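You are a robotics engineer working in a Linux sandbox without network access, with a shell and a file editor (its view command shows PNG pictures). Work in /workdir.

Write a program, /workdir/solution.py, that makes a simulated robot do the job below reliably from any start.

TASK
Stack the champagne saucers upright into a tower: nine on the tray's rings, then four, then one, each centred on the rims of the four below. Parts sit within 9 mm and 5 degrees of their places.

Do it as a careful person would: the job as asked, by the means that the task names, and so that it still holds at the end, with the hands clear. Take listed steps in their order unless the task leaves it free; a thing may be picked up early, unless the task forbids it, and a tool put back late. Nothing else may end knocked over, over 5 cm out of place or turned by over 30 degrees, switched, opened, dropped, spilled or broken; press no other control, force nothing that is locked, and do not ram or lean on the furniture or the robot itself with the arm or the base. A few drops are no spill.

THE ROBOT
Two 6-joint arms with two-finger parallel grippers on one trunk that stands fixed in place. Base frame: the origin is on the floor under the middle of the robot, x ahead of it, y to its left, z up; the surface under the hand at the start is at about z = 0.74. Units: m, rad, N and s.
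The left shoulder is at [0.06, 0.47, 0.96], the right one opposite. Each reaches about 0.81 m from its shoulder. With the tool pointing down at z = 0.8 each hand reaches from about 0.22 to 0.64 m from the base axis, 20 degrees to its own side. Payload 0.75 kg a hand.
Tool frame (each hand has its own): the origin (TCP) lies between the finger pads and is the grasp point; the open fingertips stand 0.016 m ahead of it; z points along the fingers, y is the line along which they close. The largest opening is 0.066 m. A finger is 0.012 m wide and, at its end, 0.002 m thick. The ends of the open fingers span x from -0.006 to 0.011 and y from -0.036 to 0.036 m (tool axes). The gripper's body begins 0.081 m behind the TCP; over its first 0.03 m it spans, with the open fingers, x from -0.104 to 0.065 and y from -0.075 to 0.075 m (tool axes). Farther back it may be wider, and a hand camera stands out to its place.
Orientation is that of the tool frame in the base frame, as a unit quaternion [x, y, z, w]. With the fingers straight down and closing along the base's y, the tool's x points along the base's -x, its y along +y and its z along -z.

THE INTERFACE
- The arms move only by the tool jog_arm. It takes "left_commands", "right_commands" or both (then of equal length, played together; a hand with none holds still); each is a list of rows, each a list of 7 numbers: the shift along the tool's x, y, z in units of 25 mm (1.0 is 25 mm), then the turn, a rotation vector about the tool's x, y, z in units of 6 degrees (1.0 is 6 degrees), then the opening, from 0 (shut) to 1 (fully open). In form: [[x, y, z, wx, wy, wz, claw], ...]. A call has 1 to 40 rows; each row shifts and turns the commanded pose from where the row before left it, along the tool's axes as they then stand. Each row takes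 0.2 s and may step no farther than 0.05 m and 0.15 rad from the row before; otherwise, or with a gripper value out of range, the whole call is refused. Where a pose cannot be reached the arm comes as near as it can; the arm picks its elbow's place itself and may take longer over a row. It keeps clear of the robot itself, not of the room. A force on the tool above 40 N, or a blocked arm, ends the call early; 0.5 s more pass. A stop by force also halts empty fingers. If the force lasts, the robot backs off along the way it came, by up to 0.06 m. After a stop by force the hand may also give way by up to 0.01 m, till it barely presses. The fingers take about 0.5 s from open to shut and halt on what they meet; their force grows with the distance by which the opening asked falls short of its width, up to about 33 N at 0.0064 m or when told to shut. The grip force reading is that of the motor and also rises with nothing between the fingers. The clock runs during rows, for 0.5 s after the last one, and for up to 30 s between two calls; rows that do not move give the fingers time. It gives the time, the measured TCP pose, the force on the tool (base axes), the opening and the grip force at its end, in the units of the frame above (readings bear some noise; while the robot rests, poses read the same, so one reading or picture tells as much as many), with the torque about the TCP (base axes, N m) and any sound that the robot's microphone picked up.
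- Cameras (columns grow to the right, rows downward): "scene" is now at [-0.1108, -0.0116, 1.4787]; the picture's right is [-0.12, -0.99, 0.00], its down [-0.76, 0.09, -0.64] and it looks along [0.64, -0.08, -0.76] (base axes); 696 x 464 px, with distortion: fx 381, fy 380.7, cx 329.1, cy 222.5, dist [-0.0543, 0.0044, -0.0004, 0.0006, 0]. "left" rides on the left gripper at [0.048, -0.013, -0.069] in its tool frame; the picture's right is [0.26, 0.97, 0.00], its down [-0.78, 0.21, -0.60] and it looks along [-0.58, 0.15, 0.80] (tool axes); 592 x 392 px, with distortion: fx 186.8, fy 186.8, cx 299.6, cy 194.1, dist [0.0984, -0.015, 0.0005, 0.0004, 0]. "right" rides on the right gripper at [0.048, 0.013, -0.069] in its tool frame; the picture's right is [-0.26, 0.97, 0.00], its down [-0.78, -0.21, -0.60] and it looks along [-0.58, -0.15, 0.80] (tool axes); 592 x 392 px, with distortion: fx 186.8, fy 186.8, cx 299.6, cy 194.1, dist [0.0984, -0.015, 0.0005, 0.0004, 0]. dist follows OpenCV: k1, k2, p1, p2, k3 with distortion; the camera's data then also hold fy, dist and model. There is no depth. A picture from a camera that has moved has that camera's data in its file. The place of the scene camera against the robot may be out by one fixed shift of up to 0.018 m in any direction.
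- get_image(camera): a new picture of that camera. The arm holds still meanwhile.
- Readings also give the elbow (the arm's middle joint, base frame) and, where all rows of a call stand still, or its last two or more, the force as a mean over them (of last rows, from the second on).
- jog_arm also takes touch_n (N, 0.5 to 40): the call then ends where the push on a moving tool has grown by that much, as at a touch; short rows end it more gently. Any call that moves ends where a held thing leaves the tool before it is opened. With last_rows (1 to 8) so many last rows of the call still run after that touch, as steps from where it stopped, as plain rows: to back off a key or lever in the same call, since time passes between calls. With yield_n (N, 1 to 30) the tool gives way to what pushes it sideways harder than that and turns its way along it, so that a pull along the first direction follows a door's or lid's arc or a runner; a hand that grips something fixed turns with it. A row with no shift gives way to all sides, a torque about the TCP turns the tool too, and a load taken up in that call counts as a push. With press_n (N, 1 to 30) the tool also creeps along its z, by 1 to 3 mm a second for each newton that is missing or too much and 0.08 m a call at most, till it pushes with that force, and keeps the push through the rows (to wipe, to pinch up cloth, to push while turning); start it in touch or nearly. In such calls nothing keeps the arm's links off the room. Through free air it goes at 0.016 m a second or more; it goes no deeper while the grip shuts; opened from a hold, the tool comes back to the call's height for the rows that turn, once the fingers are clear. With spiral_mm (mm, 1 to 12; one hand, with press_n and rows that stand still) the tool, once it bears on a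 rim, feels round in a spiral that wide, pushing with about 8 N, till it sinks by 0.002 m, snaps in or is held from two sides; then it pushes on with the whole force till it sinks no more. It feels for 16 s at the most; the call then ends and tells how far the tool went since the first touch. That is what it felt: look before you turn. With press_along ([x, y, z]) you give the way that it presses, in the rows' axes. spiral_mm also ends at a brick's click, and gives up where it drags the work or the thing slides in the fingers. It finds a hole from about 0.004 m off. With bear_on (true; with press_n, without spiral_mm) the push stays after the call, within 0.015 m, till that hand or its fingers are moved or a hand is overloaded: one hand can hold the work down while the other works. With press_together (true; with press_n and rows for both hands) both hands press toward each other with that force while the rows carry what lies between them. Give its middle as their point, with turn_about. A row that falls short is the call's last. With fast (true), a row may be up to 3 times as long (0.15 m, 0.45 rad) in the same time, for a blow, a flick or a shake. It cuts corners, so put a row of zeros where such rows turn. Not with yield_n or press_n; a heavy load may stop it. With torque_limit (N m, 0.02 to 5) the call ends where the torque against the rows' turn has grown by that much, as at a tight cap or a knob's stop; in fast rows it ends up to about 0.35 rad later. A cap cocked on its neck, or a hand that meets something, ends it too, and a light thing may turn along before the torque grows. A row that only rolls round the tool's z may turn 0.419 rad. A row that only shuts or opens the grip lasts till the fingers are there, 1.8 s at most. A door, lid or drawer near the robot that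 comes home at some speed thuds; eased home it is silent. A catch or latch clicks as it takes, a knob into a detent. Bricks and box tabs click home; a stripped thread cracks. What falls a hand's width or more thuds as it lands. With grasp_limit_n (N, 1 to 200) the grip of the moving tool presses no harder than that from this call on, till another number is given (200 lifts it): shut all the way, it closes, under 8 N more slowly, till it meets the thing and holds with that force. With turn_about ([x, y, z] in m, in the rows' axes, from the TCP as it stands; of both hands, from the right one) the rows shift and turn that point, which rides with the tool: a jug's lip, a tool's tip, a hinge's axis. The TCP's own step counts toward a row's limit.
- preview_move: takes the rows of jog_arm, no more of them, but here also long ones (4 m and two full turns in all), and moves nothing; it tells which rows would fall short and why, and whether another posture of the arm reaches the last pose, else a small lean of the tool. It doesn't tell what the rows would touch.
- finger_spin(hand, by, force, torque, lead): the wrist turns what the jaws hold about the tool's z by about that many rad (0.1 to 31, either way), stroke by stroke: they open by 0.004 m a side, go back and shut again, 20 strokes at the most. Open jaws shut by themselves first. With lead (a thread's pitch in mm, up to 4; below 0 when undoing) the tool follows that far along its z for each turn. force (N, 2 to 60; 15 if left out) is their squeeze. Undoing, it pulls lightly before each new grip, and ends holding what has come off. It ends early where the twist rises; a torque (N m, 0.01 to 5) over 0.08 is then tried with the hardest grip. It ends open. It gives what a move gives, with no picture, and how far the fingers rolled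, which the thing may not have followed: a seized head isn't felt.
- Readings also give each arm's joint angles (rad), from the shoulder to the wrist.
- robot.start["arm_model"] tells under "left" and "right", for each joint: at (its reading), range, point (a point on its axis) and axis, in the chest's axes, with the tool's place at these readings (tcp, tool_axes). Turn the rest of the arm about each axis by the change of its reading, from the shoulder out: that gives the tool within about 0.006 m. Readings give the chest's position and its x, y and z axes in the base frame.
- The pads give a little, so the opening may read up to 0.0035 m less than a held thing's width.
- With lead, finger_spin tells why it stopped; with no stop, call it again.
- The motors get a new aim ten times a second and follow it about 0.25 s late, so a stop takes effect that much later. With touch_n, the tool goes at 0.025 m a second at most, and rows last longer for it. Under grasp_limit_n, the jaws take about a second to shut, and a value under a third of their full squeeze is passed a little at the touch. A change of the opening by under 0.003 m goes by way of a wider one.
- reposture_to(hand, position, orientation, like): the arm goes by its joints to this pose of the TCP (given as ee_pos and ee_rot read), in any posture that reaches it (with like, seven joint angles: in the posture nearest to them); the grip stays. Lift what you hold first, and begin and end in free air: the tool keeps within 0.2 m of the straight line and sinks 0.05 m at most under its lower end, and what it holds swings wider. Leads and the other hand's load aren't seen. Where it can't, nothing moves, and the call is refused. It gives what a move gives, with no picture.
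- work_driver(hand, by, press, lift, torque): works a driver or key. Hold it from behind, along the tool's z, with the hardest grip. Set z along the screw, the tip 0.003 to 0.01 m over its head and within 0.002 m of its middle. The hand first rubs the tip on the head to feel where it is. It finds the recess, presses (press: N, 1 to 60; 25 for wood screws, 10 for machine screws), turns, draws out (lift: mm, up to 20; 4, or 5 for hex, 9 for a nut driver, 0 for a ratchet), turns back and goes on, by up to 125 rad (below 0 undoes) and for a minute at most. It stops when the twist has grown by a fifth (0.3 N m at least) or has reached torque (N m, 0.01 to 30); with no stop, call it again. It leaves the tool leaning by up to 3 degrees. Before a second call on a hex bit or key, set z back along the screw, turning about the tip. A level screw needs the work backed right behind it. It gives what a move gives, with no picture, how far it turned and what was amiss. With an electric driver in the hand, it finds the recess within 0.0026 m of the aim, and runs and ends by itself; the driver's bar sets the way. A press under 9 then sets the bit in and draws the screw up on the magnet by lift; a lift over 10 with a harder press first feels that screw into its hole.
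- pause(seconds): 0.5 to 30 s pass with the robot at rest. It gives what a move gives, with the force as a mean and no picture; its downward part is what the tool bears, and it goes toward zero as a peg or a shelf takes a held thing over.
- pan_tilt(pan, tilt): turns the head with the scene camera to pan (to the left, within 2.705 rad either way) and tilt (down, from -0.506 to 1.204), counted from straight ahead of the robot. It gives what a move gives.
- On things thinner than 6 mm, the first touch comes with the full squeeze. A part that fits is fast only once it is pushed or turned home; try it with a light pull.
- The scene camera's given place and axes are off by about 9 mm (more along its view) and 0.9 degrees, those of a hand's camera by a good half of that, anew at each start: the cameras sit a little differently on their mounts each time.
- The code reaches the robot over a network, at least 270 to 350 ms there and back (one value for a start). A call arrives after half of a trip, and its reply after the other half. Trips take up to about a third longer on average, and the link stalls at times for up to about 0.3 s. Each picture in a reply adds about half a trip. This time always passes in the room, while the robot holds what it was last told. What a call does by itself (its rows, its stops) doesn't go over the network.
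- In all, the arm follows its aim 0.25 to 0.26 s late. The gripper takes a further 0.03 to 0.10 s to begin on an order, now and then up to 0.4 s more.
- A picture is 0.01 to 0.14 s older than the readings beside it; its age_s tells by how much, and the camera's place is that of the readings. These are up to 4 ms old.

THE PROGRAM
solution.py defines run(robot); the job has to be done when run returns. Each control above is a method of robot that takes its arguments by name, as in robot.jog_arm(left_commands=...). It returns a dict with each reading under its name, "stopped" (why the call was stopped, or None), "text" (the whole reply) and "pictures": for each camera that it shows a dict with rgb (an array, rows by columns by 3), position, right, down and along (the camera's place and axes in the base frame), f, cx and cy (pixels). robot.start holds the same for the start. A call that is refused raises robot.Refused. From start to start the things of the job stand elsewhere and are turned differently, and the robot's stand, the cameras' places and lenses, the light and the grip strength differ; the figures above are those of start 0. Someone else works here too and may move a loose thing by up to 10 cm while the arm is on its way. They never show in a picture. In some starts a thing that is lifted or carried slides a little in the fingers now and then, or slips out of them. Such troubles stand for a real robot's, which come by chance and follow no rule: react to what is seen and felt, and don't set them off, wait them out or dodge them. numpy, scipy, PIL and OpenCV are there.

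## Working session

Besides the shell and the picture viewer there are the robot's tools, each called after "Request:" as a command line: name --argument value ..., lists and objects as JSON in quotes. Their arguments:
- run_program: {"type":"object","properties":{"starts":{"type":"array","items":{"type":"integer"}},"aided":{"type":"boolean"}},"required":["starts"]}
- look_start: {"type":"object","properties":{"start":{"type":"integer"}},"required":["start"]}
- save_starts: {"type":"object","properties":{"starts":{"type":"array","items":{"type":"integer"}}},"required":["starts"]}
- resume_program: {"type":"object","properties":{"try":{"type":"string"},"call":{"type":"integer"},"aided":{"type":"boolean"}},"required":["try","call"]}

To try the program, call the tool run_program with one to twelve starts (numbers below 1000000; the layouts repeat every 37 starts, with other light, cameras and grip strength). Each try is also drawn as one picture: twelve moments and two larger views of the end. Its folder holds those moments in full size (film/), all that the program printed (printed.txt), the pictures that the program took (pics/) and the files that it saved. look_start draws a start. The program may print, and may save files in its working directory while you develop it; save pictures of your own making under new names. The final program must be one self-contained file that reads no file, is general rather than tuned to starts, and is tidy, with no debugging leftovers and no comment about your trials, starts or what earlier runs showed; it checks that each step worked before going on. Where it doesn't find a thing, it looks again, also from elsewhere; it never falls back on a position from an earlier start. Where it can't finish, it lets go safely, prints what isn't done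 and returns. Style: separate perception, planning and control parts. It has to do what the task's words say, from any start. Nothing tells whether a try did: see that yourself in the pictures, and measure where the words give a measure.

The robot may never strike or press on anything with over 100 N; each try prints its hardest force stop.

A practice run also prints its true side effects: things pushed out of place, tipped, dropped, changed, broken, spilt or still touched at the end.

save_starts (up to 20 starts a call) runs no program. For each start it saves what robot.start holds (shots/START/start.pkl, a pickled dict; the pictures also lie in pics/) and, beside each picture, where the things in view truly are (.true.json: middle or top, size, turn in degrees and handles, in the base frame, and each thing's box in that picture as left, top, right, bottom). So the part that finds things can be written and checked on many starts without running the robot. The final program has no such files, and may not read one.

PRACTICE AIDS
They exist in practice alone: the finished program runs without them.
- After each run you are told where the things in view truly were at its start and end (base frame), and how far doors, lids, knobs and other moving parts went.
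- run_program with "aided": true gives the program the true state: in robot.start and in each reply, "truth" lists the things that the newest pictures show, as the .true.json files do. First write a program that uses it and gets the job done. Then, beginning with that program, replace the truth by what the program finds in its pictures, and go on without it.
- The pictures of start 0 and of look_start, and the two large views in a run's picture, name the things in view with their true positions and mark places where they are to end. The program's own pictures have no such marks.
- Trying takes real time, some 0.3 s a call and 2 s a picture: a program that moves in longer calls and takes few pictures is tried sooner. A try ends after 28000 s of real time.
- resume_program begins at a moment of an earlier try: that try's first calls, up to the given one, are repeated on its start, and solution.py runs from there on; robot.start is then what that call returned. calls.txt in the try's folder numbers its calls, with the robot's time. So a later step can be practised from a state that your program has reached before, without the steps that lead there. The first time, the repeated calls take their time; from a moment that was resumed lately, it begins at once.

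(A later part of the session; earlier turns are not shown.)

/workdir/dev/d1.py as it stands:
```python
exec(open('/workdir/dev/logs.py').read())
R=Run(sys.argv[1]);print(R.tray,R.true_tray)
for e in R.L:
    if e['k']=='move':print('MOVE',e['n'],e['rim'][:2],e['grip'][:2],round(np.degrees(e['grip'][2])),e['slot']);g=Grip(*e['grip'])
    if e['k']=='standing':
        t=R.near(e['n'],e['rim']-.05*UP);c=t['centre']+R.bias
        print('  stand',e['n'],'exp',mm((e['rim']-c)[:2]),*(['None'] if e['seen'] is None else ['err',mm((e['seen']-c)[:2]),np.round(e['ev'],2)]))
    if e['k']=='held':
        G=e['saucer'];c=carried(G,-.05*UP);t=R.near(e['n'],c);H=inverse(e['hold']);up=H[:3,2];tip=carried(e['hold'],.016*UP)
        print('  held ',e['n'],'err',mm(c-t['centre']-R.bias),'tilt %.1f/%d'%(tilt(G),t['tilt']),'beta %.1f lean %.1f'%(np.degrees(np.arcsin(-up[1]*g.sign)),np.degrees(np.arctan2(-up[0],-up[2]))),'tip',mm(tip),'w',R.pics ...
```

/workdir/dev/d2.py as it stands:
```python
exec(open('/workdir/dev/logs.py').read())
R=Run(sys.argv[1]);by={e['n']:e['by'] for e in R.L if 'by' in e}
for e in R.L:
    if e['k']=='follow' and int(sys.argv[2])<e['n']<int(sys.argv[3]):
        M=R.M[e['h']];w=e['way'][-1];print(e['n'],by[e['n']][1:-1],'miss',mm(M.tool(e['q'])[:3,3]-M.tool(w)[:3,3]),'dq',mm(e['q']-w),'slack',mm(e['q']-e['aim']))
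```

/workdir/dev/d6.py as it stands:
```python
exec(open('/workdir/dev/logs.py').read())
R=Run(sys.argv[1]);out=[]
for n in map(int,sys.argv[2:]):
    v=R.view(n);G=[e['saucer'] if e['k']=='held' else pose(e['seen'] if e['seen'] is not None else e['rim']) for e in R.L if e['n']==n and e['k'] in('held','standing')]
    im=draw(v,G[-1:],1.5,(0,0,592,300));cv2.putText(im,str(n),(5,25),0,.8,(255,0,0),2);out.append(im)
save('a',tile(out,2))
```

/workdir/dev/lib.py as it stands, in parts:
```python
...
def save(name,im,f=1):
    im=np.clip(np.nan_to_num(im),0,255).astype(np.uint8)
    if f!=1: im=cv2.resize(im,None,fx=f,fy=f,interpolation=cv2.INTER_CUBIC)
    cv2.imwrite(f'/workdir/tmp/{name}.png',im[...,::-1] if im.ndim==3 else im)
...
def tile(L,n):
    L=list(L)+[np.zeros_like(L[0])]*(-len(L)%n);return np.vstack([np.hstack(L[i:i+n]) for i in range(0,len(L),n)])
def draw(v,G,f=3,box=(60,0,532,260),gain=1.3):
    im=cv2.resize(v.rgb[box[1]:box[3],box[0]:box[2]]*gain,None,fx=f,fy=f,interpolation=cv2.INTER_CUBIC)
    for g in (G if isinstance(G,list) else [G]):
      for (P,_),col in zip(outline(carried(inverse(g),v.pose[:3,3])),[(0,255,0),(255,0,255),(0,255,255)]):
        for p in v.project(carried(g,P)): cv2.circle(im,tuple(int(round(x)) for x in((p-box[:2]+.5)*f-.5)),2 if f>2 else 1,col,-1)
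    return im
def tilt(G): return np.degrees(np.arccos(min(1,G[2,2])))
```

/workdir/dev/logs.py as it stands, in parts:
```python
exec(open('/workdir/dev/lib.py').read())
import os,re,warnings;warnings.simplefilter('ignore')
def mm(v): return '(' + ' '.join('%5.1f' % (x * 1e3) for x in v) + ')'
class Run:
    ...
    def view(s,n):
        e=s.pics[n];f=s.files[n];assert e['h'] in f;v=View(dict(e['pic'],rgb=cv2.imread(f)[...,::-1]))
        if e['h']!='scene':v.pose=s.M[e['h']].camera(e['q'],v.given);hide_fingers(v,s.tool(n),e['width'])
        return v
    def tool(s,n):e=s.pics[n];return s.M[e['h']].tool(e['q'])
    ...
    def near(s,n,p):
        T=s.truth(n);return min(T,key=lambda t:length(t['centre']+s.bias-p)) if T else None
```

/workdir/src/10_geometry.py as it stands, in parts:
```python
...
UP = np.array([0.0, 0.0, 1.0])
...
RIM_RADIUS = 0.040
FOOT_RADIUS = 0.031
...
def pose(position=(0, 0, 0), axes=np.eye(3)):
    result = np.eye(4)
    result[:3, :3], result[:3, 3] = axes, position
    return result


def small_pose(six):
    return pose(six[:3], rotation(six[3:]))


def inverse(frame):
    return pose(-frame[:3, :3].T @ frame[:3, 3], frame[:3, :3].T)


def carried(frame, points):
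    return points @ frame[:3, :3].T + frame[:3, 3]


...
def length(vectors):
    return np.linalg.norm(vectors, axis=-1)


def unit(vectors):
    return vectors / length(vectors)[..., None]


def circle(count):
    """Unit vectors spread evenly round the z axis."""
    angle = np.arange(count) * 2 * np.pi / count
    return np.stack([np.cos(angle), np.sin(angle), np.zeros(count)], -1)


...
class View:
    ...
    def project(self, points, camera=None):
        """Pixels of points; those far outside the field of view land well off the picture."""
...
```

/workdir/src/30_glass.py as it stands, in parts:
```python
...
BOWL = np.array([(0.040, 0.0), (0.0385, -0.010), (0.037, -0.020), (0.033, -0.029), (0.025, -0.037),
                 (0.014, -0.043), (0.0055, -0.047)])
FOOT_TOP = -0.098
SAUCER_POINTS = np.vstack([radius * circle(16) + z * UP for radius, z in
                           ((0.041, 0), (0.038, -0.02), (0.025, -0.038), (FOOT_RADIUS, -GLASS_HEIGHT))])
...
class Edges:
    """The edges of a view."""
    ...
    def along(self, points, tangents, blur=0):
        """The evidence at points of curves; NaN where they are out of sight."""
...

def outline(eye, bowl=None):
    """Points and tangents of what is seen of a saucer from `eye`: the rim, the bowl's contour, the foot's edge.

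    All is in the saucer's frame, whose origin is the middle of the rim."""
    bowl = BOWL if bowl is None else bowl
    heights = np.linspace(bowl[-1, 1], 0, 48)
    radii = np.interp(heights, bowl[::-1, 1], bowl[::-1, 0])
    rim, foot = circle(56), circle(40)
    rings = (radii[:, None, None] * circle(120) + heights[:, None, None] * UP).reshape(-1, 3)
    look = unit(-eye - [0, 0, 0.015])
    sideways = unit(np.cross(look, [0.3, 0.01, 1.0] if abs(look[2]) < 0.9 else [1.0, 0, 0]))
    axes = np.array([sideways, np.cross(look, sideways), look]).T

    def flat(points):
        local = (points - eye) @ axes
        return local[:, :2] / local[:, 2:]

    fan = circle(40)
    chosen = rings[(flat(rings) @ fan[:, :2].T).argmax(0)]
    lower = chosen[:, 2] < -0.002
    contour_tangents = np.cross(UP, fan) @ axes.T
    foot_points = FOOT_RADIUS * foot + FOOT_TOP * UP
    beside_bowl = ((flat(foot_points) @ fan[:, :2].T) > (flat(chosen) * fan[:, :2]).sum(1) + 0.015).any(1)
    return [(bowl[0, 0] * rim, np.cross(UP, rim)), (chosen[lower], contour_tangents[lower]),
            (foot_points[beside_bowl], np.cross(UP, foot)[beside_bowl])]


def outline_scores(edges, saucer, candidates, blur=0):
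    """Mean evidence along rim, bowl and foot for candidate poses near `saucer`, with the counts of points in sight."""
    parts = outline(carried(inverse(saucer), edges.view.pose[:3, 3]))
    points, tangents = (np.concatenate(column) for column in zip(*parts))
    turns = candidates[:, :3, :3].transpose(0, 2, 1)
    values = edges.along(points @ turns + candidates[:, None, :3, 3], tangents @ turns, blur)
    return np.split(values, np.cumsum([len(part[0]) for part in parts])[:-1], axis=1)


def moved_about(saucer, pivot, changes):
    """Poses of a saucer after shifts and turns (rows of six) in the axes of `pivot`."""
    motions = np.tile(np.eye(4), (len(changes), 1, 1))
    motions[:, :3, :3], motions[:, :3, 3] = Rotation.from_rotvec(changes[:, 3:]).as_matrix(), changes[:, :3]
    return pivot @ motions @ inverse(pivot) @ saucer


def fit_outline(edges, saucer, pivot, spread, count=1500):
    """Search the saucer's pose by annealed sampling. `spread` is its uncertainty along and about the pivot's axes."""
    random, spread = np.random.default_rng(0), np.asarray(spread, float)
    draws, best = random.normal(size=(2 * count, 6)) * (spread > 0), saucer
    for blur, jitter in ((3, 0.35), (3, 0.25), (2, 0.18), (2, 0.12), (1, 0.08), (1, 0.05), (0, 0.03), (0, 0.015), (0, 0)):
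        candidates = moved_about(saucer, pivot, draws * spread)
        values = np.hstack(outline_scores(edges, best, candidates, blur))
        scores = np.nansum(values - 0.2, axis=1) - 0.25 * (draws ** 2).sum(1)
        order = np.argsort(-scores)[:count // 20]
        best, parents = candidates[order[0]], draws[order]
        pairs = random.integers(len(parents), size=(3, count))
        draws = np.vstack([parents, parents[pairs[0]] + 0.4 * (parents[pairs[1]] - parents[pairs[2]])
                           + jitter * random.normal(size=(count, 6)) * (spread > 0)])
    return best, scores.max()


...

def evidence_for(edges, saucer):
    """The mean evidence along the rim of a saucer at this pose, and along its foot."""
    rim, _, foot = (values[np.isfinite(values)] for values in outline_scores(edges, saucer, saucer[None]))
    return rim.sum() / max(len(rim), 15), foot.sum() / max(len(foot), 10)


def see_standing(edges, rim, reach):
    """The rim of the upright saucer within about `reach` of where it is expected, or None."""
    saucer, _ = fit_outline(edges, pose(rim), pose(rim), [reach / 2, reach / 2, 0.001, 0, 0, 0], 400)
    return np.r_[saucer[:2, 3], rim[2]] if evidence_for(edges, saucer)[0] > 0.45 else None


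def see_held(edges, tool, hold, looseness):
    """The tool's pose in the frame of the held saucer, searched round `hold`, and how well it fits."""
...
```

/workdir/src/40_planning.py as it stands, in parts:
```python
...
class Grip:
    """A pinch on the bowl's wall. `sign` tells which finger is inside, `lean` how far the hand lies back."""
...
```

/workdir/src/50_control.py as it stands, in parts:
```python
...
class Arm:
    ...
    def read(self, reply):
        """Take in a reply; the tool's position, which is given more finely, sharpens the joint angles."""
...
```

```bash
cd /workdir; ls runs/012_start9; python3 dev/d1.py 012_start9 | head -48; python3 dev/d2.py 012_start9 40 102 | cut -c1-100
```

```text
calls.txt
film
film.png
log.pkl
pics
printed.txt
solution.py
Tray(x=np.float64(0.45661918424848436), y=np.float64(-0.034216183809808384), yaw=np.float64(-0.025246080887542932)) Tray(x=np.float64(0.452), y=np.float64(-0.034), yaw=np.float64(-0.01745329251994332))
MOVE 40 [ 0.692 -0.06 ] ('right', 1) 52 (0, -1.0, 1.0)
  stand 42 exp (-11.6  -0.8) err (  1.1  -1.4) [0.36 0.  ]
  held  47 err (  8.0   6.2  -2.0) tilt 7.9/8 beta 3.8 lean 54.6 tip ( 40.2  -0.3  -9.4) w 0.0064
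MOVE 53 [ 0.702 -0.064] ('right', 1) 52 (0, -1.0, 1.0)
  stand 55 exp (-13.6  -0.8) err ( -1.7  -1.5) [0.31 0.  ]
  held  62 err (  3.5   4.3  -1.8) tilt 4.0/10 beta 7.9 lean 52.3 tip ( 40.1  -4.6 -12.6) w 0.005
  held  64 err ( -7.7   3.5  -2.9) tilt 4.2/6 beta 11.4 lean 51.9 tip ( 39.4  -1.2 -12.0) w 0.0042
  held  69 err ( -8.5   6.5  -8.6) tilt 3.9/9 beta 10.1 lean 54.6 tip ( 40.4   4.8  -7.3) w 0.0041
  stand 77 exp ( -7.2  -2.4) err (  0.5   2.6) [0.62 0.  ]
MOVE 77 [ 0.376 -0.394] ('right', 1) 20 (0, 1.0, 0.0)
  stand 79 exp ( -3.6   1.2) err ( -3.2   0.7) [0.47 0.28]
  held  85 err ( -4.6   0.9   1.7) tilt 2.0/1 beta 12.2 lean 18.4 tip ( 35.7  -7.2 -19.8) w 0.0039
  held  87 err (  0.5   0.7   0.2) tilt 6.2/6 beta 7.8 lean 14.0 tip ( 38.2  -4.8 -14.9) w 0.0028
  held  92 err ( -1.5  -1.8   1.3) tilt 1.6/1 beta 8.8 lean 15.3 tip ( 35.9  -5.6 -16.5) w 0.0028
  stand 101 exp ( -5.6  -1.2) err (  1.1  -0.1) [0.57 0.44]
MOVE 101 [ 0.41  -0.262] ('right', 1) 20 (0, 1.0, -1.0)
  stand 103 exp ( 89.4  16.2) None
MOVE 109 [ 0.316 -0.278] ('right', 1) 20 (0, 1.0, -1.0)
  stand 111 exp ( -4.6   0.2) err ( -2.8   0.3) [0.64 0.32]
  held  116 err ( -2.8   0.9   0.2) tilt 2.6/3 beta 13.5 lean 18.8 tip ( 35.3  -6.4 -18.7) w 0.0045
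  held  118 err ( -1.3  -0.5   1.5) tilt 0.8/1 beta 13.4 lean 17.7 tip ( 36.4  -6.3 -17.8) w 0.0041
  held  122 err ( -2.9  -1.8   1.9) tilt 1.6/0 beta 14.5 lean 18.4 tip ( 35.5  -7.5 -19.6) w 0.0041
  stand 129 exp ( -3.8  -2.6) err ( -0.8  -1.6) [0.54 0.6 ]
MOVE 129 [0.456 0.286] ('left', -1) 20 (0, 1.0, 1.0)
  stand 132 exp ( -6.6  -4.8) err ( -0.1   1.6) [0.63 0.39]
  held  137 err ( -0.0  -0.2   1.1) tilt 1.2/1 beta 10.9 lean 18.8 tip ( 36.5   6.6 -19.9) w 0.0039
  held  139 err ( -0.2  -0.0   0.4) tilt 1.9/2 beta 11.1 lean 16.5 tip ( 35.7   7.5 -18.7) w 0.0035
  held  143 err (  0.2  -0.3   1.0) tilt 0.5/0 beta 11.3 lean 16.4 tip ( 35.8   7.0 -18.4) w 0.0035
  stand 148 exp (  0.6   0.2) err ( -0.0  -1.0) [0.52 0.45]
MOVE 148 [0.346 0.312] ('left', -1) 20 (0, 0.0, 0.0)
  stand 150 exp ( -0.6   0.2) err ( -0.6   1.6) [0.56 0.47]
  held  155 err ( -0.2  -0.2   0.6) tilt 1.3/2 beta 11.7 lean 19.2 tip ( 36.2   7.2 -20.7) w 0.0042
  held  157 err (  0.6  -0.4   0.4) tilt 0.3/1 beta 12.0 lean 19.0 tip ( 35.0   7.6 -20.8) w 0.0042
  held  161 err ( -0.2   0.1   0.8) tilt 0.4/0 beta 12.5 lean 18.9 tip ( 34.9   7.9 -20.4) w 0.0042
  stand 170 exp ( -2.0   4.0) err ( -0.4  -0.6) [0.57 0.58]
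MOVE 170 [0.334 0.184] ('left', -1) 20 (0, 0.0, 1.0)
  stand 172 exp ( -1.6   2.2) err (  0.9   0.2) [0.62 0.42]
  held  178 err (  0.0   0.1   0.4) tilt 3.5/4 beta 13.9 lean 18.3 tip ( 35.8   8.4 -19.4) w 0.0041
  held  180 err ( -0.4  -0.7   0.0) tilt 1.0/1 beta 14.2 lean 18.4 tip ( 35.2   7.4 -19.0) w 0.0041
  held  184 err (  0.3  -0.2   0.5) tilt 1.1/0 beta 14.8 lean 18.6 tip ( 34.8   7.7 -20.0) w 0.0041
  stand 189 exp ( -0.8   1.4) err (  0.5   1.5) [0.42 0.79]
MOVE 189 [ 0.556 -0.362] ('right', 1) 20 (0, 0.0, -1.0)
  stand 192 exp ( -1.6  -0.8) err ( -2.2  -1.2) [0.54 0.43]
  held  197 err ( -2.3  -0.3   2.4) tilt 0.8/0 beta 10.4 lean 19.7 tip ( 36.0  -4.5 -20.2) w 0.005
  held  199 err ( -0.7   0.4   1.3) tilt 0.7/1 beta 10.3 lean 19.6 tip ( 36.0  -4.5 -20.4) w 0.005
  held  205 err ( -1.8   0.2   1.0) tilt 2.3/1 beta 12.4 lean 20.1 tip ( 35.9  -5.2 -21.2) w 0.005
  stand 210 exp ( -3.2   0.6) err (  0.1  -0.0) [0.55 0.51]
41 ['pick', 'travel'] miss (  1.7  -2.0   2.5) dq ( -3.5   1.8 -15.2 -15.8  16.6  18.6) slack ( -5.5
43 ['pick', 'settle'] miss ( -0.9   1.0   1.9) dq (  2.4  -5.6   5.4  -2.4  -1.9  -0.9) slack (  4.5
44 ['pick', 'settle'] miss (  0.6   0.6   0.9) dq (  2.0   3.1 -10.8 -22.3   3.5  21.3) slack (  4.9
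46 ['pick'] miss ( -0.9   0.5  -3.5) dq (  0.9   4.6   0.3   1.5   0.5  -9.3) slack (  4.4  47.7  26
49 ['recover'] miss (  1.1   0.6   2.1) dq ( -0.3   7.2 -20.0  -5.6   9.6   2.7) slack (  3.7  16.5 
50 ['recover', 'survey', 'use', 'park', 'travel'] miss ( -0.1   1.2   0.7) dq (  3.8   2.1  -4.1   1
54 ['pick', 'travel'] miss (  0.7  -0.8   1.3) dq ( -1.2   1.9 -10.5  -8.3  11.8  10.2) slack ( -4.7
56 ['pick', 'settle'] miss (  0.3  -1.7   1.5) dq ( -1.6  -4.6   1.3 -10.6   7.2  15.3) slack (  3.5
57 ['pick', 'settle'] miss (  2.0   1.0   2.8) dq (  1.3   3.9 -11.9 -12.4  -5.3   8.9) slack ( -2.7
58 ['pick', 'settle'] miss (  0.1   0.4   2.6) dq (  1.7  -3.0  -3.3 -19.4   3.7  17.9) slack ( -2.7
59 ['pick', 'settle'] miss ( -0.1   0.8   2.6) dq (  1.6  -4.5   2.4  -3.4  -3.2  -1.1) slack ( -2.4
61 ['pick'] miss ( -1.0   2.0  -3.4) dq (  2.3   7.7  -4.1   6.0  -2.1 -11.6) slack (  6.6  50.9  25
63 ['put', 'travel'] miss (  0.8  -1.8  -6.4) dq ( -0.1  -1.1  15.4 -14.7 -10.6   1.1) slack ( -4.3 
65 ['put'] miss (  0.7  -1.9  -5.4) dq ( -0.9   3.3   6.0 -10.8  -6.7   4.3) slack (  4.5  13.2   4.
66 ['put', 'lower', 'settle'] miss ( -1.1  -0.7  -3.5) dq (  4.2  -2.4   7.6 -15.5 -10.0   9.0) slac
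67 ['put', 'lower', 'settle'] miss ( -2.1  -0.8  -2.8) dq (  5.3  -2.5   5.7 -16.4  -5.0   8.9) slac
68 ['put', 'lower', 'settle'] miss ( -1.1  -0.2  -1.1) dq (  4.3  -6.4   8.4 -12.4  -9.9   3.9) slac
70 ['put', 'lower', 'settle'] miss (  0.6  -0.1  -0.8) dq (  2.9  -3.8  -0.2 -16.3  -7.4  -0.9) slac
71 ['put', 'lower', 'settle'] miss (  0.6  -0.4  -0.4) dq (  1.6  -3.8   0.6 -13.1  -5.5   1.1) slac
72 ['put', 'lower', 'settle'] miss ( -0.7  -0.3  -2.6) dq (  2.9  -0.1   2.7 -10.3  -5.8   1.5) slac
73 ['put', 'lower', 'settle'] miss ( -0.7  -0.8  -2.8) dq (  1.9   2.1   0.3 -10.2  -1.3   6.5) slac
74 ['put', 'lower', 'settle'] miss ( -0.1   0.9  -0.2) dq (  3.7  -1.0  -4.2 -10.8  -3.7   8.5) slac
76 ['put'] miss (  2.4   2.9   6.3) dq (  2.6  -8.7 -10.1  -5.1  -8.8  -6.9) slack (  7.6  38.9   5.
78 ['pick', 'travel'] miss ( -0.3  -0.1   2.5) dq ( -0.1  -7.9   1.9   0.6   1.0   6.1) slack (  5.4
80 ['pick', 'settle'] miss (  0.2   1.2   2.0) dq (  1.0  -5.3  -1.1   4.1   1.1   0.5) slack (  6.5
81 ['pick', 'settle'] miss ( -0.9   0.0   2.1) dq (  0.0  -5.7   0.6   3.3   6.3   2.0) slack (  6.7
82 ['pick', 'settle'] miss ( -0.5   0.4   0.6) dq (  0.2  -2.2   0.7   3.4   1.1   2.0) slack (  8.0
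84 ['pick'] miss ( -2.1  -0.1   0.5) dq (  0.3  -8.3  10.0   3.0  -4.6   6.6) slack (  7.4  27.7  18
86 ['put', 'travel'] miss ( -1.3   1.9   1.2) dq (  4.1   3.7 -11.1  -1.5   7.4   4.4) slack ( -1.9 
88 ['put'] miss (  0.6  -0.9   6.5) dq (  0.3 -10.5  -0.7  -6.4   5.5   4.4) slack (  8.2  34.0   8.
89 ['put', 'lower', 'settle'] miss ( -0.9   2.3   0.1) dq (  6.1   9.9 -20.1  -8.7  13.4   4.9) slac
90 ['put', 'lower', 'settle'] miss (  0.6  -2.0  -1.4) dq ( -1.5   1.6   0.6  -5.0   3.5   5.3) slac
91 ['put', 'lower', 'settle'] miss (  1.2  -1.2  -1.9) dq ( -1.8   1.8   3.0  -3.0  -4.9   5.3) slac
93 ['put', 'lower', 'settle'] miss ( -1.5   1.8  -0.9) dq (  4.1   6.6 -10.6  -1.3   8.7   4.8) slac
94 ['put', 'lower', 'settle'] miss ( -1.6  -0.2  -1.3) dq (  1.8   3.6  -4.5  -0.9  10.3   4.8) slac
95 ['put', 'lower', 'settle'] miss (  1.9  -1.6  -0.9) dq ( -3.0   3.1  -3.2  -3.3   1.1   2.8) slac
96 ['put', 'lower', 'settle'] miss (  2.4  -1.1   2.2) dq ( -3.0   0.9  -8.9  -3.4   6.2   2.8) slac
97 ['put', 'lower', 'settle'] miss (  2.2  -1.1   2.1) dq ( -2.3   0.6  -8.2  -5.1   6.3   2.8) slac
98 ['put', 'lower', 'settle'] miss (  1.7  -0.3   1.9) dq ( -0.5   0.5  -6.6  -6.1   3.0   4.8) slac
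100 ['put'] miss (  0.8   0.6   6.4) dq (  0.6  -3.5 -13.5  -2.7  10.8  -1.8) slack (  6.4  37.2   6
```

```bash
cd /workdir; python3 dev/d6.py 012_start9 42 47 55 62 64 69
```

```text
(no output)
```

View /workdir/tmp/a.png

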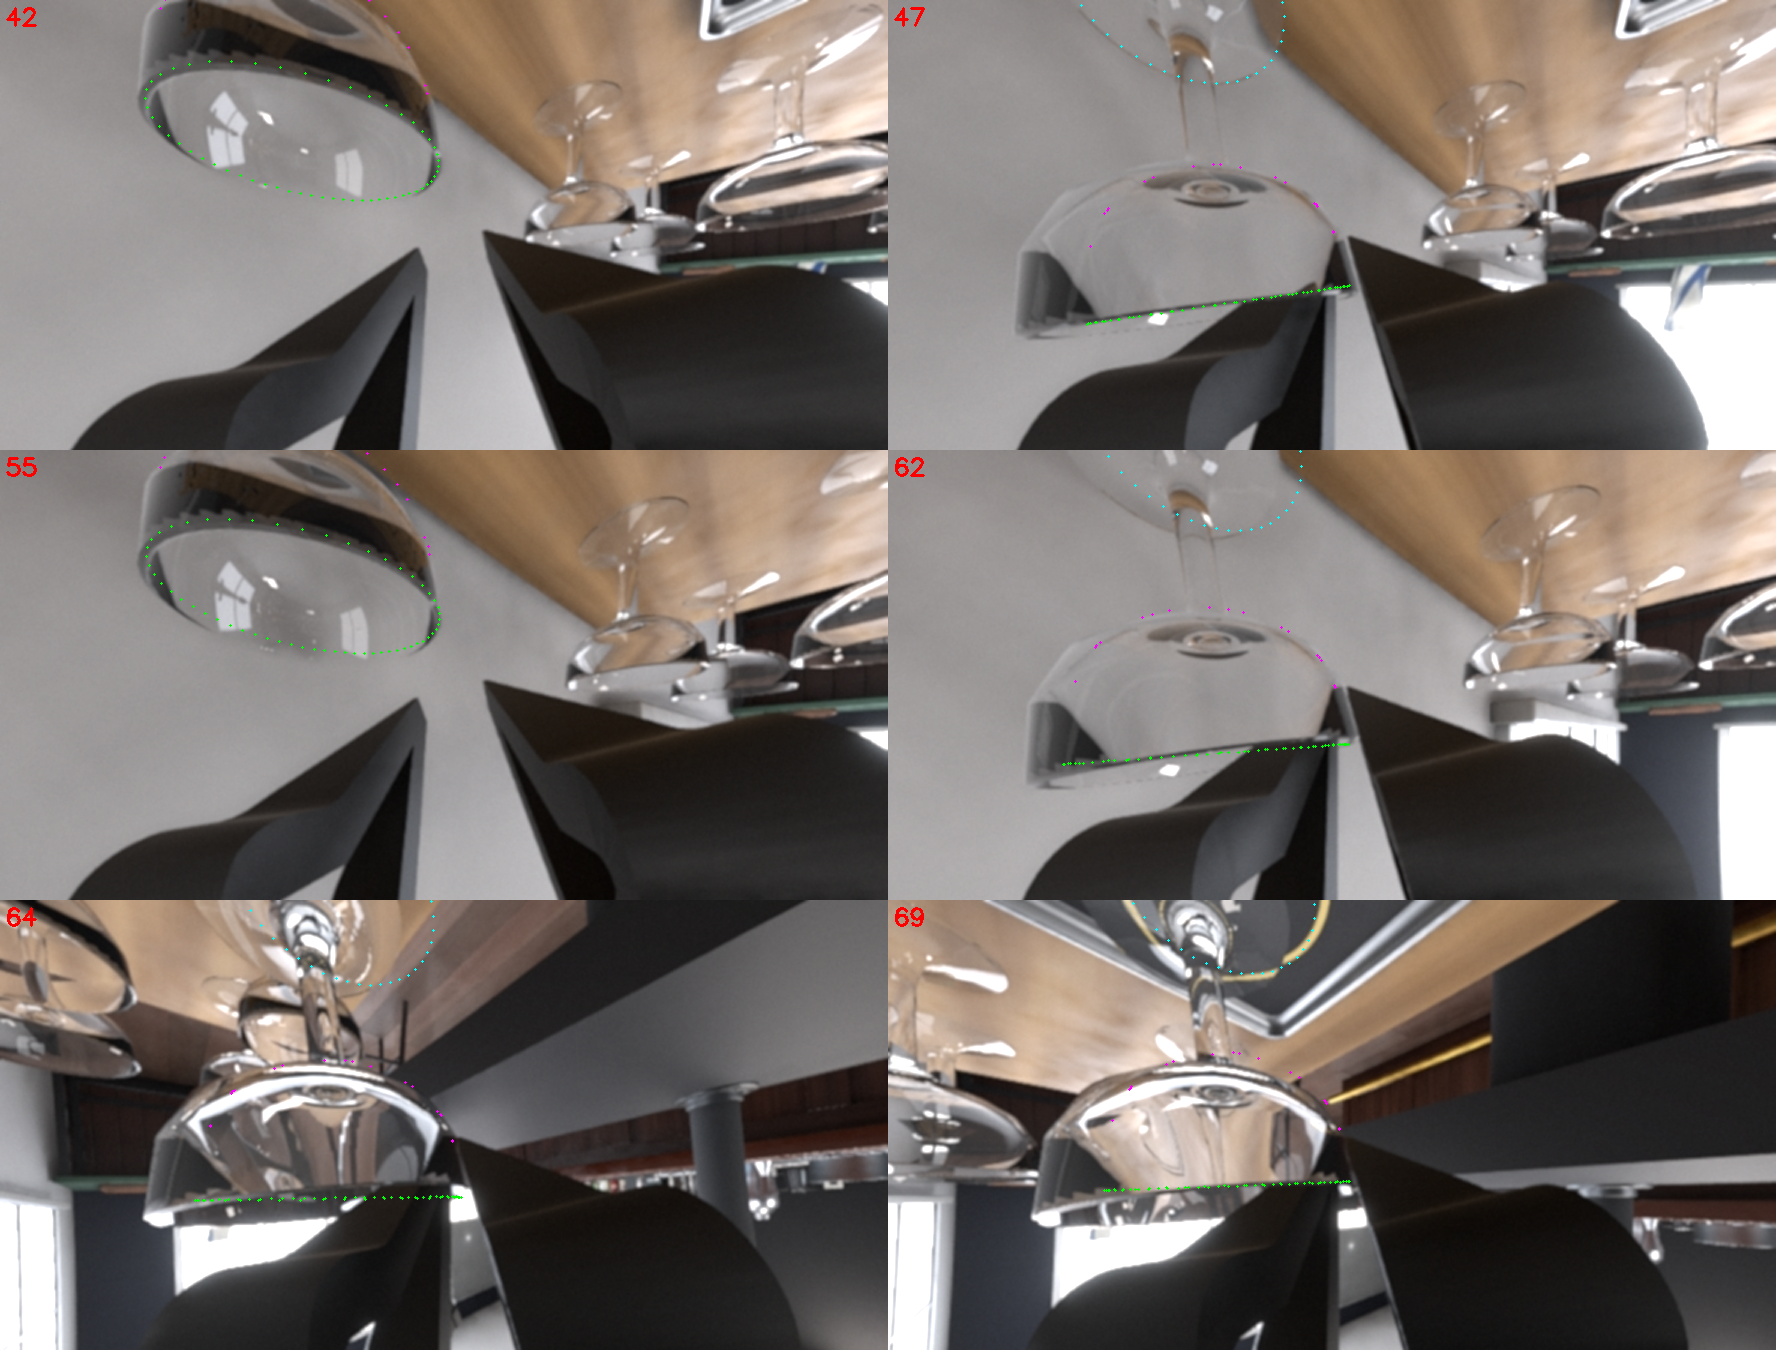

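```bash
cd /workdir; cat > dev/e1.py <<'E'
exec(open('/workdir/dev/logs.py').read())
import collections
for name in sorted(glob.glob('/workdir/runs/01[12]_*')):
    R=Run(os.path.basename(name));print(os.path.basename(name),[(e['n'],round(np.degrees(e['grip'][2])),e['grip'][1],e['grip'][0][0]) for e in R.L if e['k']=='move' and e['grip'][2]>.6])
R=Run('012_start9');v=R.view(47)
im=v.rgb[0:240,70:330];g=im.mean(-1)
save('a',np.hstack([cv2.resize((im-130)*4+128,None,fx=4,fy=4,interpolation=cv2.INTER_CUBIC),cv2.resize(R.view(42).rgb[0:240,340:500]*1.3,None,fx=4,fy=4,interpolation=cv2.INTER_CUBIC)]))
E
python3 dev/e1.py
```

```text
011_start0 [(41, 45, -1, 'l')]
011_start1 []
012_start2 []
012_start3 []
012_start4 [(41, 38, 1, 'r'), (60, 45, -1, 'l')]
012_start5 [(41, 38, 1, 'r'), (49, 38, 1, 'r'), (105, 38, -1, 'l')]
012_start6 []
012_start7 [(41, 45, -1, 'l')]
012_start8 [(40, 38, 1, 'r')]
012_start9 [(40, 52, 1, 'r'), (53, 52, 1, 'r')]
```

View /workdir/tmp/a.png

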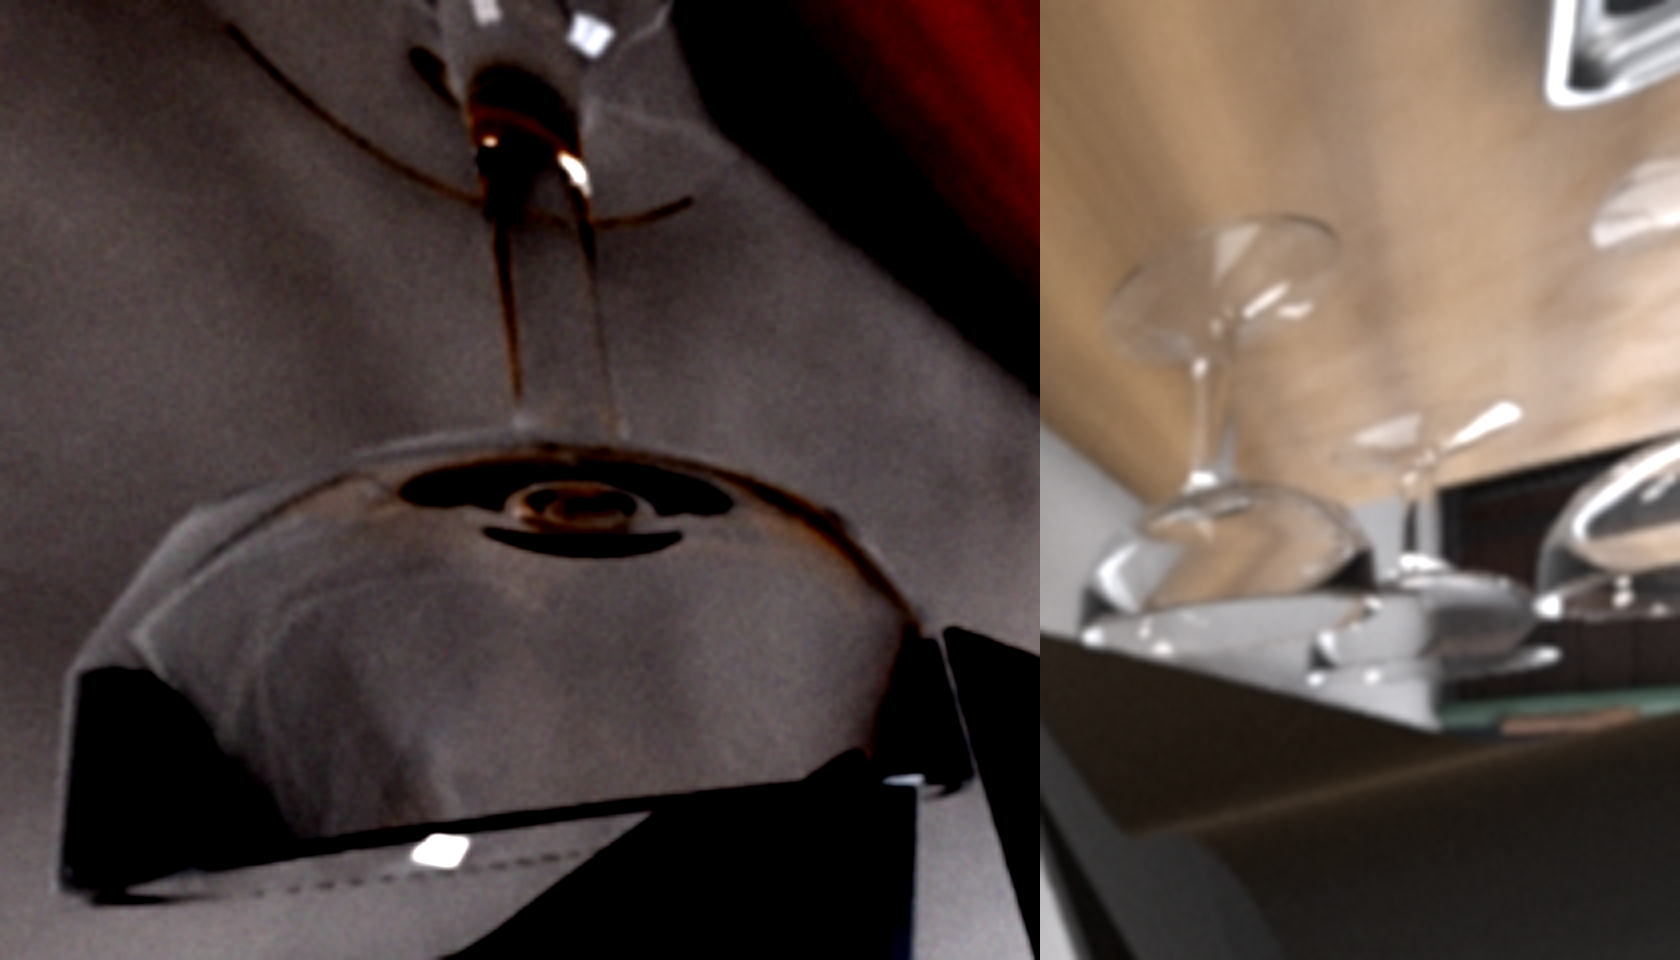

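```bash
cd /workdir; cat > dev/e2.py <<'E'
exec(open('/workdir/dev/logs.py').read())
from scipy.optimize import least_squares
R=Run('012_start9');v=R.view(47);t=R.near(47,np.array([.7,-.06,.83]));print(t)
P=lambda L:(np.array(L,float)+.5)/4-.5+[70,0]
rim=P([(130,903),(300,890),(450,872),(600,853)])
sil=P([(55,888),(60,790),(66,680),(128,596),(190,512),(290,478),(400,445),(510,428),(640,440),(740,470),(830,505),(880,560),(950,680),(975,785)])
stem=P([(515,400),(492,220),(622,400),(593,230)]);foot=P([(235,35),(330,125),(430,185),(600,222),(690,203)])
G0=[e['saucer'] for e in R.L if e['k']=='held' and e['n']==47][0]
def dist(px,poly,closed=True):
    a=poly;b=np.roll(poly,-1,0);d=b-a;t=np.clip(((px[:,None]-a)*d).sum(-1)/((d*d).sum(-1)+1e-12),0,1);return length(px[:,None]-a-t[...,None]*d).min(1)
C=circle(360)
def parts(x):
    G=G0@small_pose(np.r_[x[:5],0]);prof=np.r_[x[5],0,x[6:12]].reshape(-1,2);return G,prof
def f(x):
    G,prof=parts(x);pr=lambda r,z:v.project(carried(G,r*C+z*UP))
    pts=np.vstack([pr(r,z) for r,z in prof]);hull=pts[cv2.convexHull(pts.astype(np.float32),returnPoints=False)[:,0]]
    sp=np.vstack([pr(x[12],z) for z in(-.04,-.09)]);sh=sp[cv2.convexHull(sp.astype(np.float32),returnPoints=False)[:,0]]
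    fp=pr(x[13],-.099);fp=fp[fp[:,0]>-999]
    r0,r1,r2=pr(*prof[0]),pr(*prof[1]),pr(*prof[2])
    return np.r_[dist(rim,r0),dist(sil,hull),dist(stem,sh),dist(foot,fp),dist(sil[[0,-1]],r0),dist(sil[[2]],r1),dist(sil[[4,10]],r2),(carried(G,-.05*UP)-t['centre']-R.bias)/.004,(x[5]-RR)/.0001,(x[10]-.012)/.003]
for RR in(.040,.041,.042):
    x=np.r_[np.zeros(5),.041,.038,-.018,.028,-.034,.012,-.043,.004,.031]
    s=least_squares(f,x,x_scale=.001);G,prof=parts(s.x);print(np.round(s.fun,1),'\n',prof.ravel(),s.x[12:],mm(carried(G,-.05*UP)-t['centre']-R.bias),tilt(G))
E
python3 dev/e2.py
```

```text
{'name': 'champagne saucer', 'centre': [0.702, -0.063, 0.837], 'size': [0.082, 0.08, 0.1], 'yaw': 95.0, 'tilt': 8, 'foot_top_z': [0.78, 0.893]}
[ 0.2  1.4  1.2  1.1  0.1  0.   0.1  0.1  0.   2.2  0.6  0.4  0.4  1.3  1.3  0.4  0.2  0.4  1.1  0.1  0.   1.3  4.2  1.2  3.3  1.9  1.2  4.1  2.   0.1  0.   1.3 -1.2 -1.   0.1  0.5  0.3] 
 [ 0.0401  0.      0.0384 -0.0158  0.0316 -0.0287  0.0129 -0.0397] [0.0051 0.0418] ( -4.7  -4.1   0.6) 5.64810171488647
[ 0.5  0.5  0.1  0.1  0.6  0.2  0.3  0.2  0.4  1.9  0.8  0.2  0.3  0.7  0.7  1.2  1.   0.4  0.2  1.1  0.8  0.2  0.4  0.7  0.1  1.3  0.   1.2  0.4  0.3  0.4  0.7  0.  -0.4  0.3 -0.1 -0. ] 
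 [ 0.041   0.      0.0396 -0.0155  0.0337 -0.0275  0.012  -0.0421] [0.0055 0.0312] (  0.2  -1.6   1.3) 8.794661417008628
[ 0.4  0.7  0.5  0.6  0.9  0.3  0.3  0.2  0.4  1.8  0.8  0.2  0.4  0.7  0.6  1.3  1.2  0.4  0.2  1.2  0.8  0.3  0.8  0.6  0.2  1.6  0.1  1.5  0.4  0.3  0.4  0.6  0.4 -0.2  0.3 -0.3 -0. ] 
 [ 0.042   0.      0.0405 -0.016   0.0344 -0.0282  0.012  -0.0431] [0.0056 0.0305] (  1.7  -0.7   1.3) 8.62501867838354
```

```bash
cd /workdir; cp src/30_glass.py dev/old_glass.py; python3 - <<'E'
p='/workdir/src/30_glass.py';s=open(p).read()
a=s.index('BOWL = ');b=s.index('SAUCER_POINTS')
s=s[:a]+'''BOWL = np.array([(0.041, 0.0), (0.0396, -0.0155), (0.0337, -0.0275), (0.023, -0.0365), (0.012, -0.0421)])
STEM_RADIUS = 0.0055
FOOT_TOP = -0.099
'''+s[b:]
a=s.index('def outline(');b=s.index('def outline_scores')
s=s[:a]+'''def outline(eye):
    """What is seen of a saucer from `eye`: rim, bowl, stem and foot, each as points, tangents and weights.

    All is in the saucer's frame, whose origin is the middle of the rim."""
    look = unit(-eye - 0.015 * UP)
    sideways = unit(np.cross(UP, eye))
    axes = np.array([sideways, np.cross(look, sideways), look]).T

    def flat(points):
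        local = (points - eye) @ axes
        return np.float32(local[:, :2] / local[:, 2:] * length(eye))

    def spacing(points, tangents):
        return length(flat(points + 1e-3 * tangents) - flat(points)) / 1e-3

    def beside_bowl(points):
        return np.array([cv2.pointPolygonTest(flat_hull, (float(x), float(y)), True) < -0.0015 for x, y in flat(points)])

    rings = (BOWL[:, 0, None, None] * circle(72) + BOWL[:, 1, None, None] * UP).reshape(-1, 3)
    hull = rings[cv2.convexHull(flat(rings), returnPoints=False)[:, 0]]
    flat_hull, sides = flat(hull), np.roll(hull, -1, axis=0) - hull
    ends = np.cumsum(length(flat(hull + sides) - flat_hull))
    place = np.interp(np.arange(0, ends[-1], 0.004), np.r_[0, ends], np.arange(len(hull) + 1))
    index = place.astype(int)
    contour, contour_tangents = hull[index] + (place - index)[:, None] * sides[index], unit(sides[index])

    rim, foot = circle(56), circle(44)
    steepness = np.clip((eye[2] / length(eye) - 0.1) / 0.2, 0, 1)
    rim_weights = np.where(rim @ eye > RIM_RADIUS, 1, steepness) * np.minimum(spacing(RIM_RADIUS * rim, np.cross(UP, rim)), 1)
    stem = np.vstack([np.outer(np.linspace(-0.048, -0.084, 10), UP) + sign * STEM_RADIUS * sideways for sign in (-1, 1)])
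    foot_points = FOOT_RADIUS * foot + FOOT_TOP * UP
    return [(RIM_RADIUS * rim, np.cross(UP, rim), rim_weights),
            (contour, contour_tangents, 1.0 * (contour[:, 2] < -0.002)),
            (stem, np.tile(UP, (len(stem), 1)), 0.7 * beside_bowl(stem)),
            (foot_points, np.cross(UP, foot), 1.0 * beside_bowl(foot_points))]


'''+s[b:]
a=s.index('def outline_scores');b=s.index('def moved_about')
s=s[:a]+'''def outline_evidence(edges, parts, candidates, blur=0):
    """The evidence at the points of an outline for candidate poses of the saucer, and the points' weights."""
    points, tangents, weights = (np.concatenate(column) for column in zip(*parts))
    turns, used = candidates[:, :3, :3].transpose(0, 2, 1), weights > 0
    return edges.along(points[used] @ turns + candidates[:, None, :3, 3], tangents[used] @ turns, blur), weights[used]


def outline_in(view, saucer):
    return outline(carried(inverse(saucer), view.pose[:3, 3]))


'''+s[b:]
s=s.replace('''        values = np.hstack(outline_scores(edges, best, candidates, blur))
        scores = np.nansum(values - 0.2, axis=1) - 0.25 * (draws ** 2).sum(1)
''','''        values, weights = outline_evidence(edges, outline_in(edges.view, best), candidates, blur)
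        scores = np.nan_to_num(values - 0.2) @ weights - 0.25 * (draws ** 2).sum(1)
''')
a=s.index('def evidence_for');b=s.index('def see_standing')
s=s[:a]+'''def evidence_for(edges, saucer):
    """The mean evidence along the outline of a saucer at this pose."""
    (values,), weights = outline_evidence(edges, outline_in(edges.view, saucer), saucer[None])
    return np.nan_to_num(values) @ weights / max(np.isfinite(values) @ weights, 25)


'''+s[b:]
s=s.replace("evidence_for(edges, saucer)[0] > 0.45","evidence_for(edges, saucer) > 0.4")
open(p,'w').write(s)
p='/workdir/dev/lib.py';s=open(p).read()
s=s.replace("for (P,_),col in zip(outline(carried(inverse(g),v.pose[:3,3])),[(0,255,0),(255,0,255),(0,255,255)]):\n        for p in v.project(carried(g,P))","for (P,_,w),col in zip(outline(carried(inverse(g),v.pose[:3,3])),[(0,255,0),(255,0,255),(255,0,0),(0,255,255)]):\n        for p in v.project(carried(g,P[w>0]))")
open(p,'w').write(s)
E
cat > dev/e3.py <<'E'
exec(open('/workdir/dev/logs.py').read())
out=[]
for name,ns in [('012_start9',[47,62,64,69]),('011_start0',[48]),('012_start7',[47,48,49,50]),('012_start4',[66,67,68])]:
  R=Run(name)
  for e in R.L:
    if e['k']=='move':g=Grip(*e['grip'])
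    if e['k']=='held' and e['n'] in ns:
        n=e['n'];v=R.view(n);t0=time.time();h,sc=see_held(Edges(v),R.tool(n),g.hold,1.0);G=R.tool(n)@inverse(h);c=carried(G,-.05*UP);t=R.near(n,c)
        print(name,n,mm(c-t['centre']-R.bias),'%.1f/%d'%(tilt(G),t['tilt']),round(sc,1),round(time.time()-t0,2))
        im=draw(v,G,2,(40,0,400,260));cv2.putText(im,str(n),(5,25),0,.8,(255,0,0),2);out.append(im)
save('a',tile(out[:6],2))
E
python3 dev/e3.py
```

```text
012_start9 47 (  2.4  -0.4   0.9) 7.2/8 21.3 1.04
012_start9 62 (  4.1   0.4   0.7) 10.3/10 19.7 1.01
012_start9 64 (  0.1   3.4   2.3) 3.4/6 23.7 1.0
012_start9 69 (  0.4   3.0   1.7) 7.5/9 26.5 0.97
011_start0 48 (  0.3  -0.3   1.6) 6.1/6 26.6 0.97
012_start4 68 (  5.3  -0.5  -1.0) 3.9/4 26.1 0.97
```

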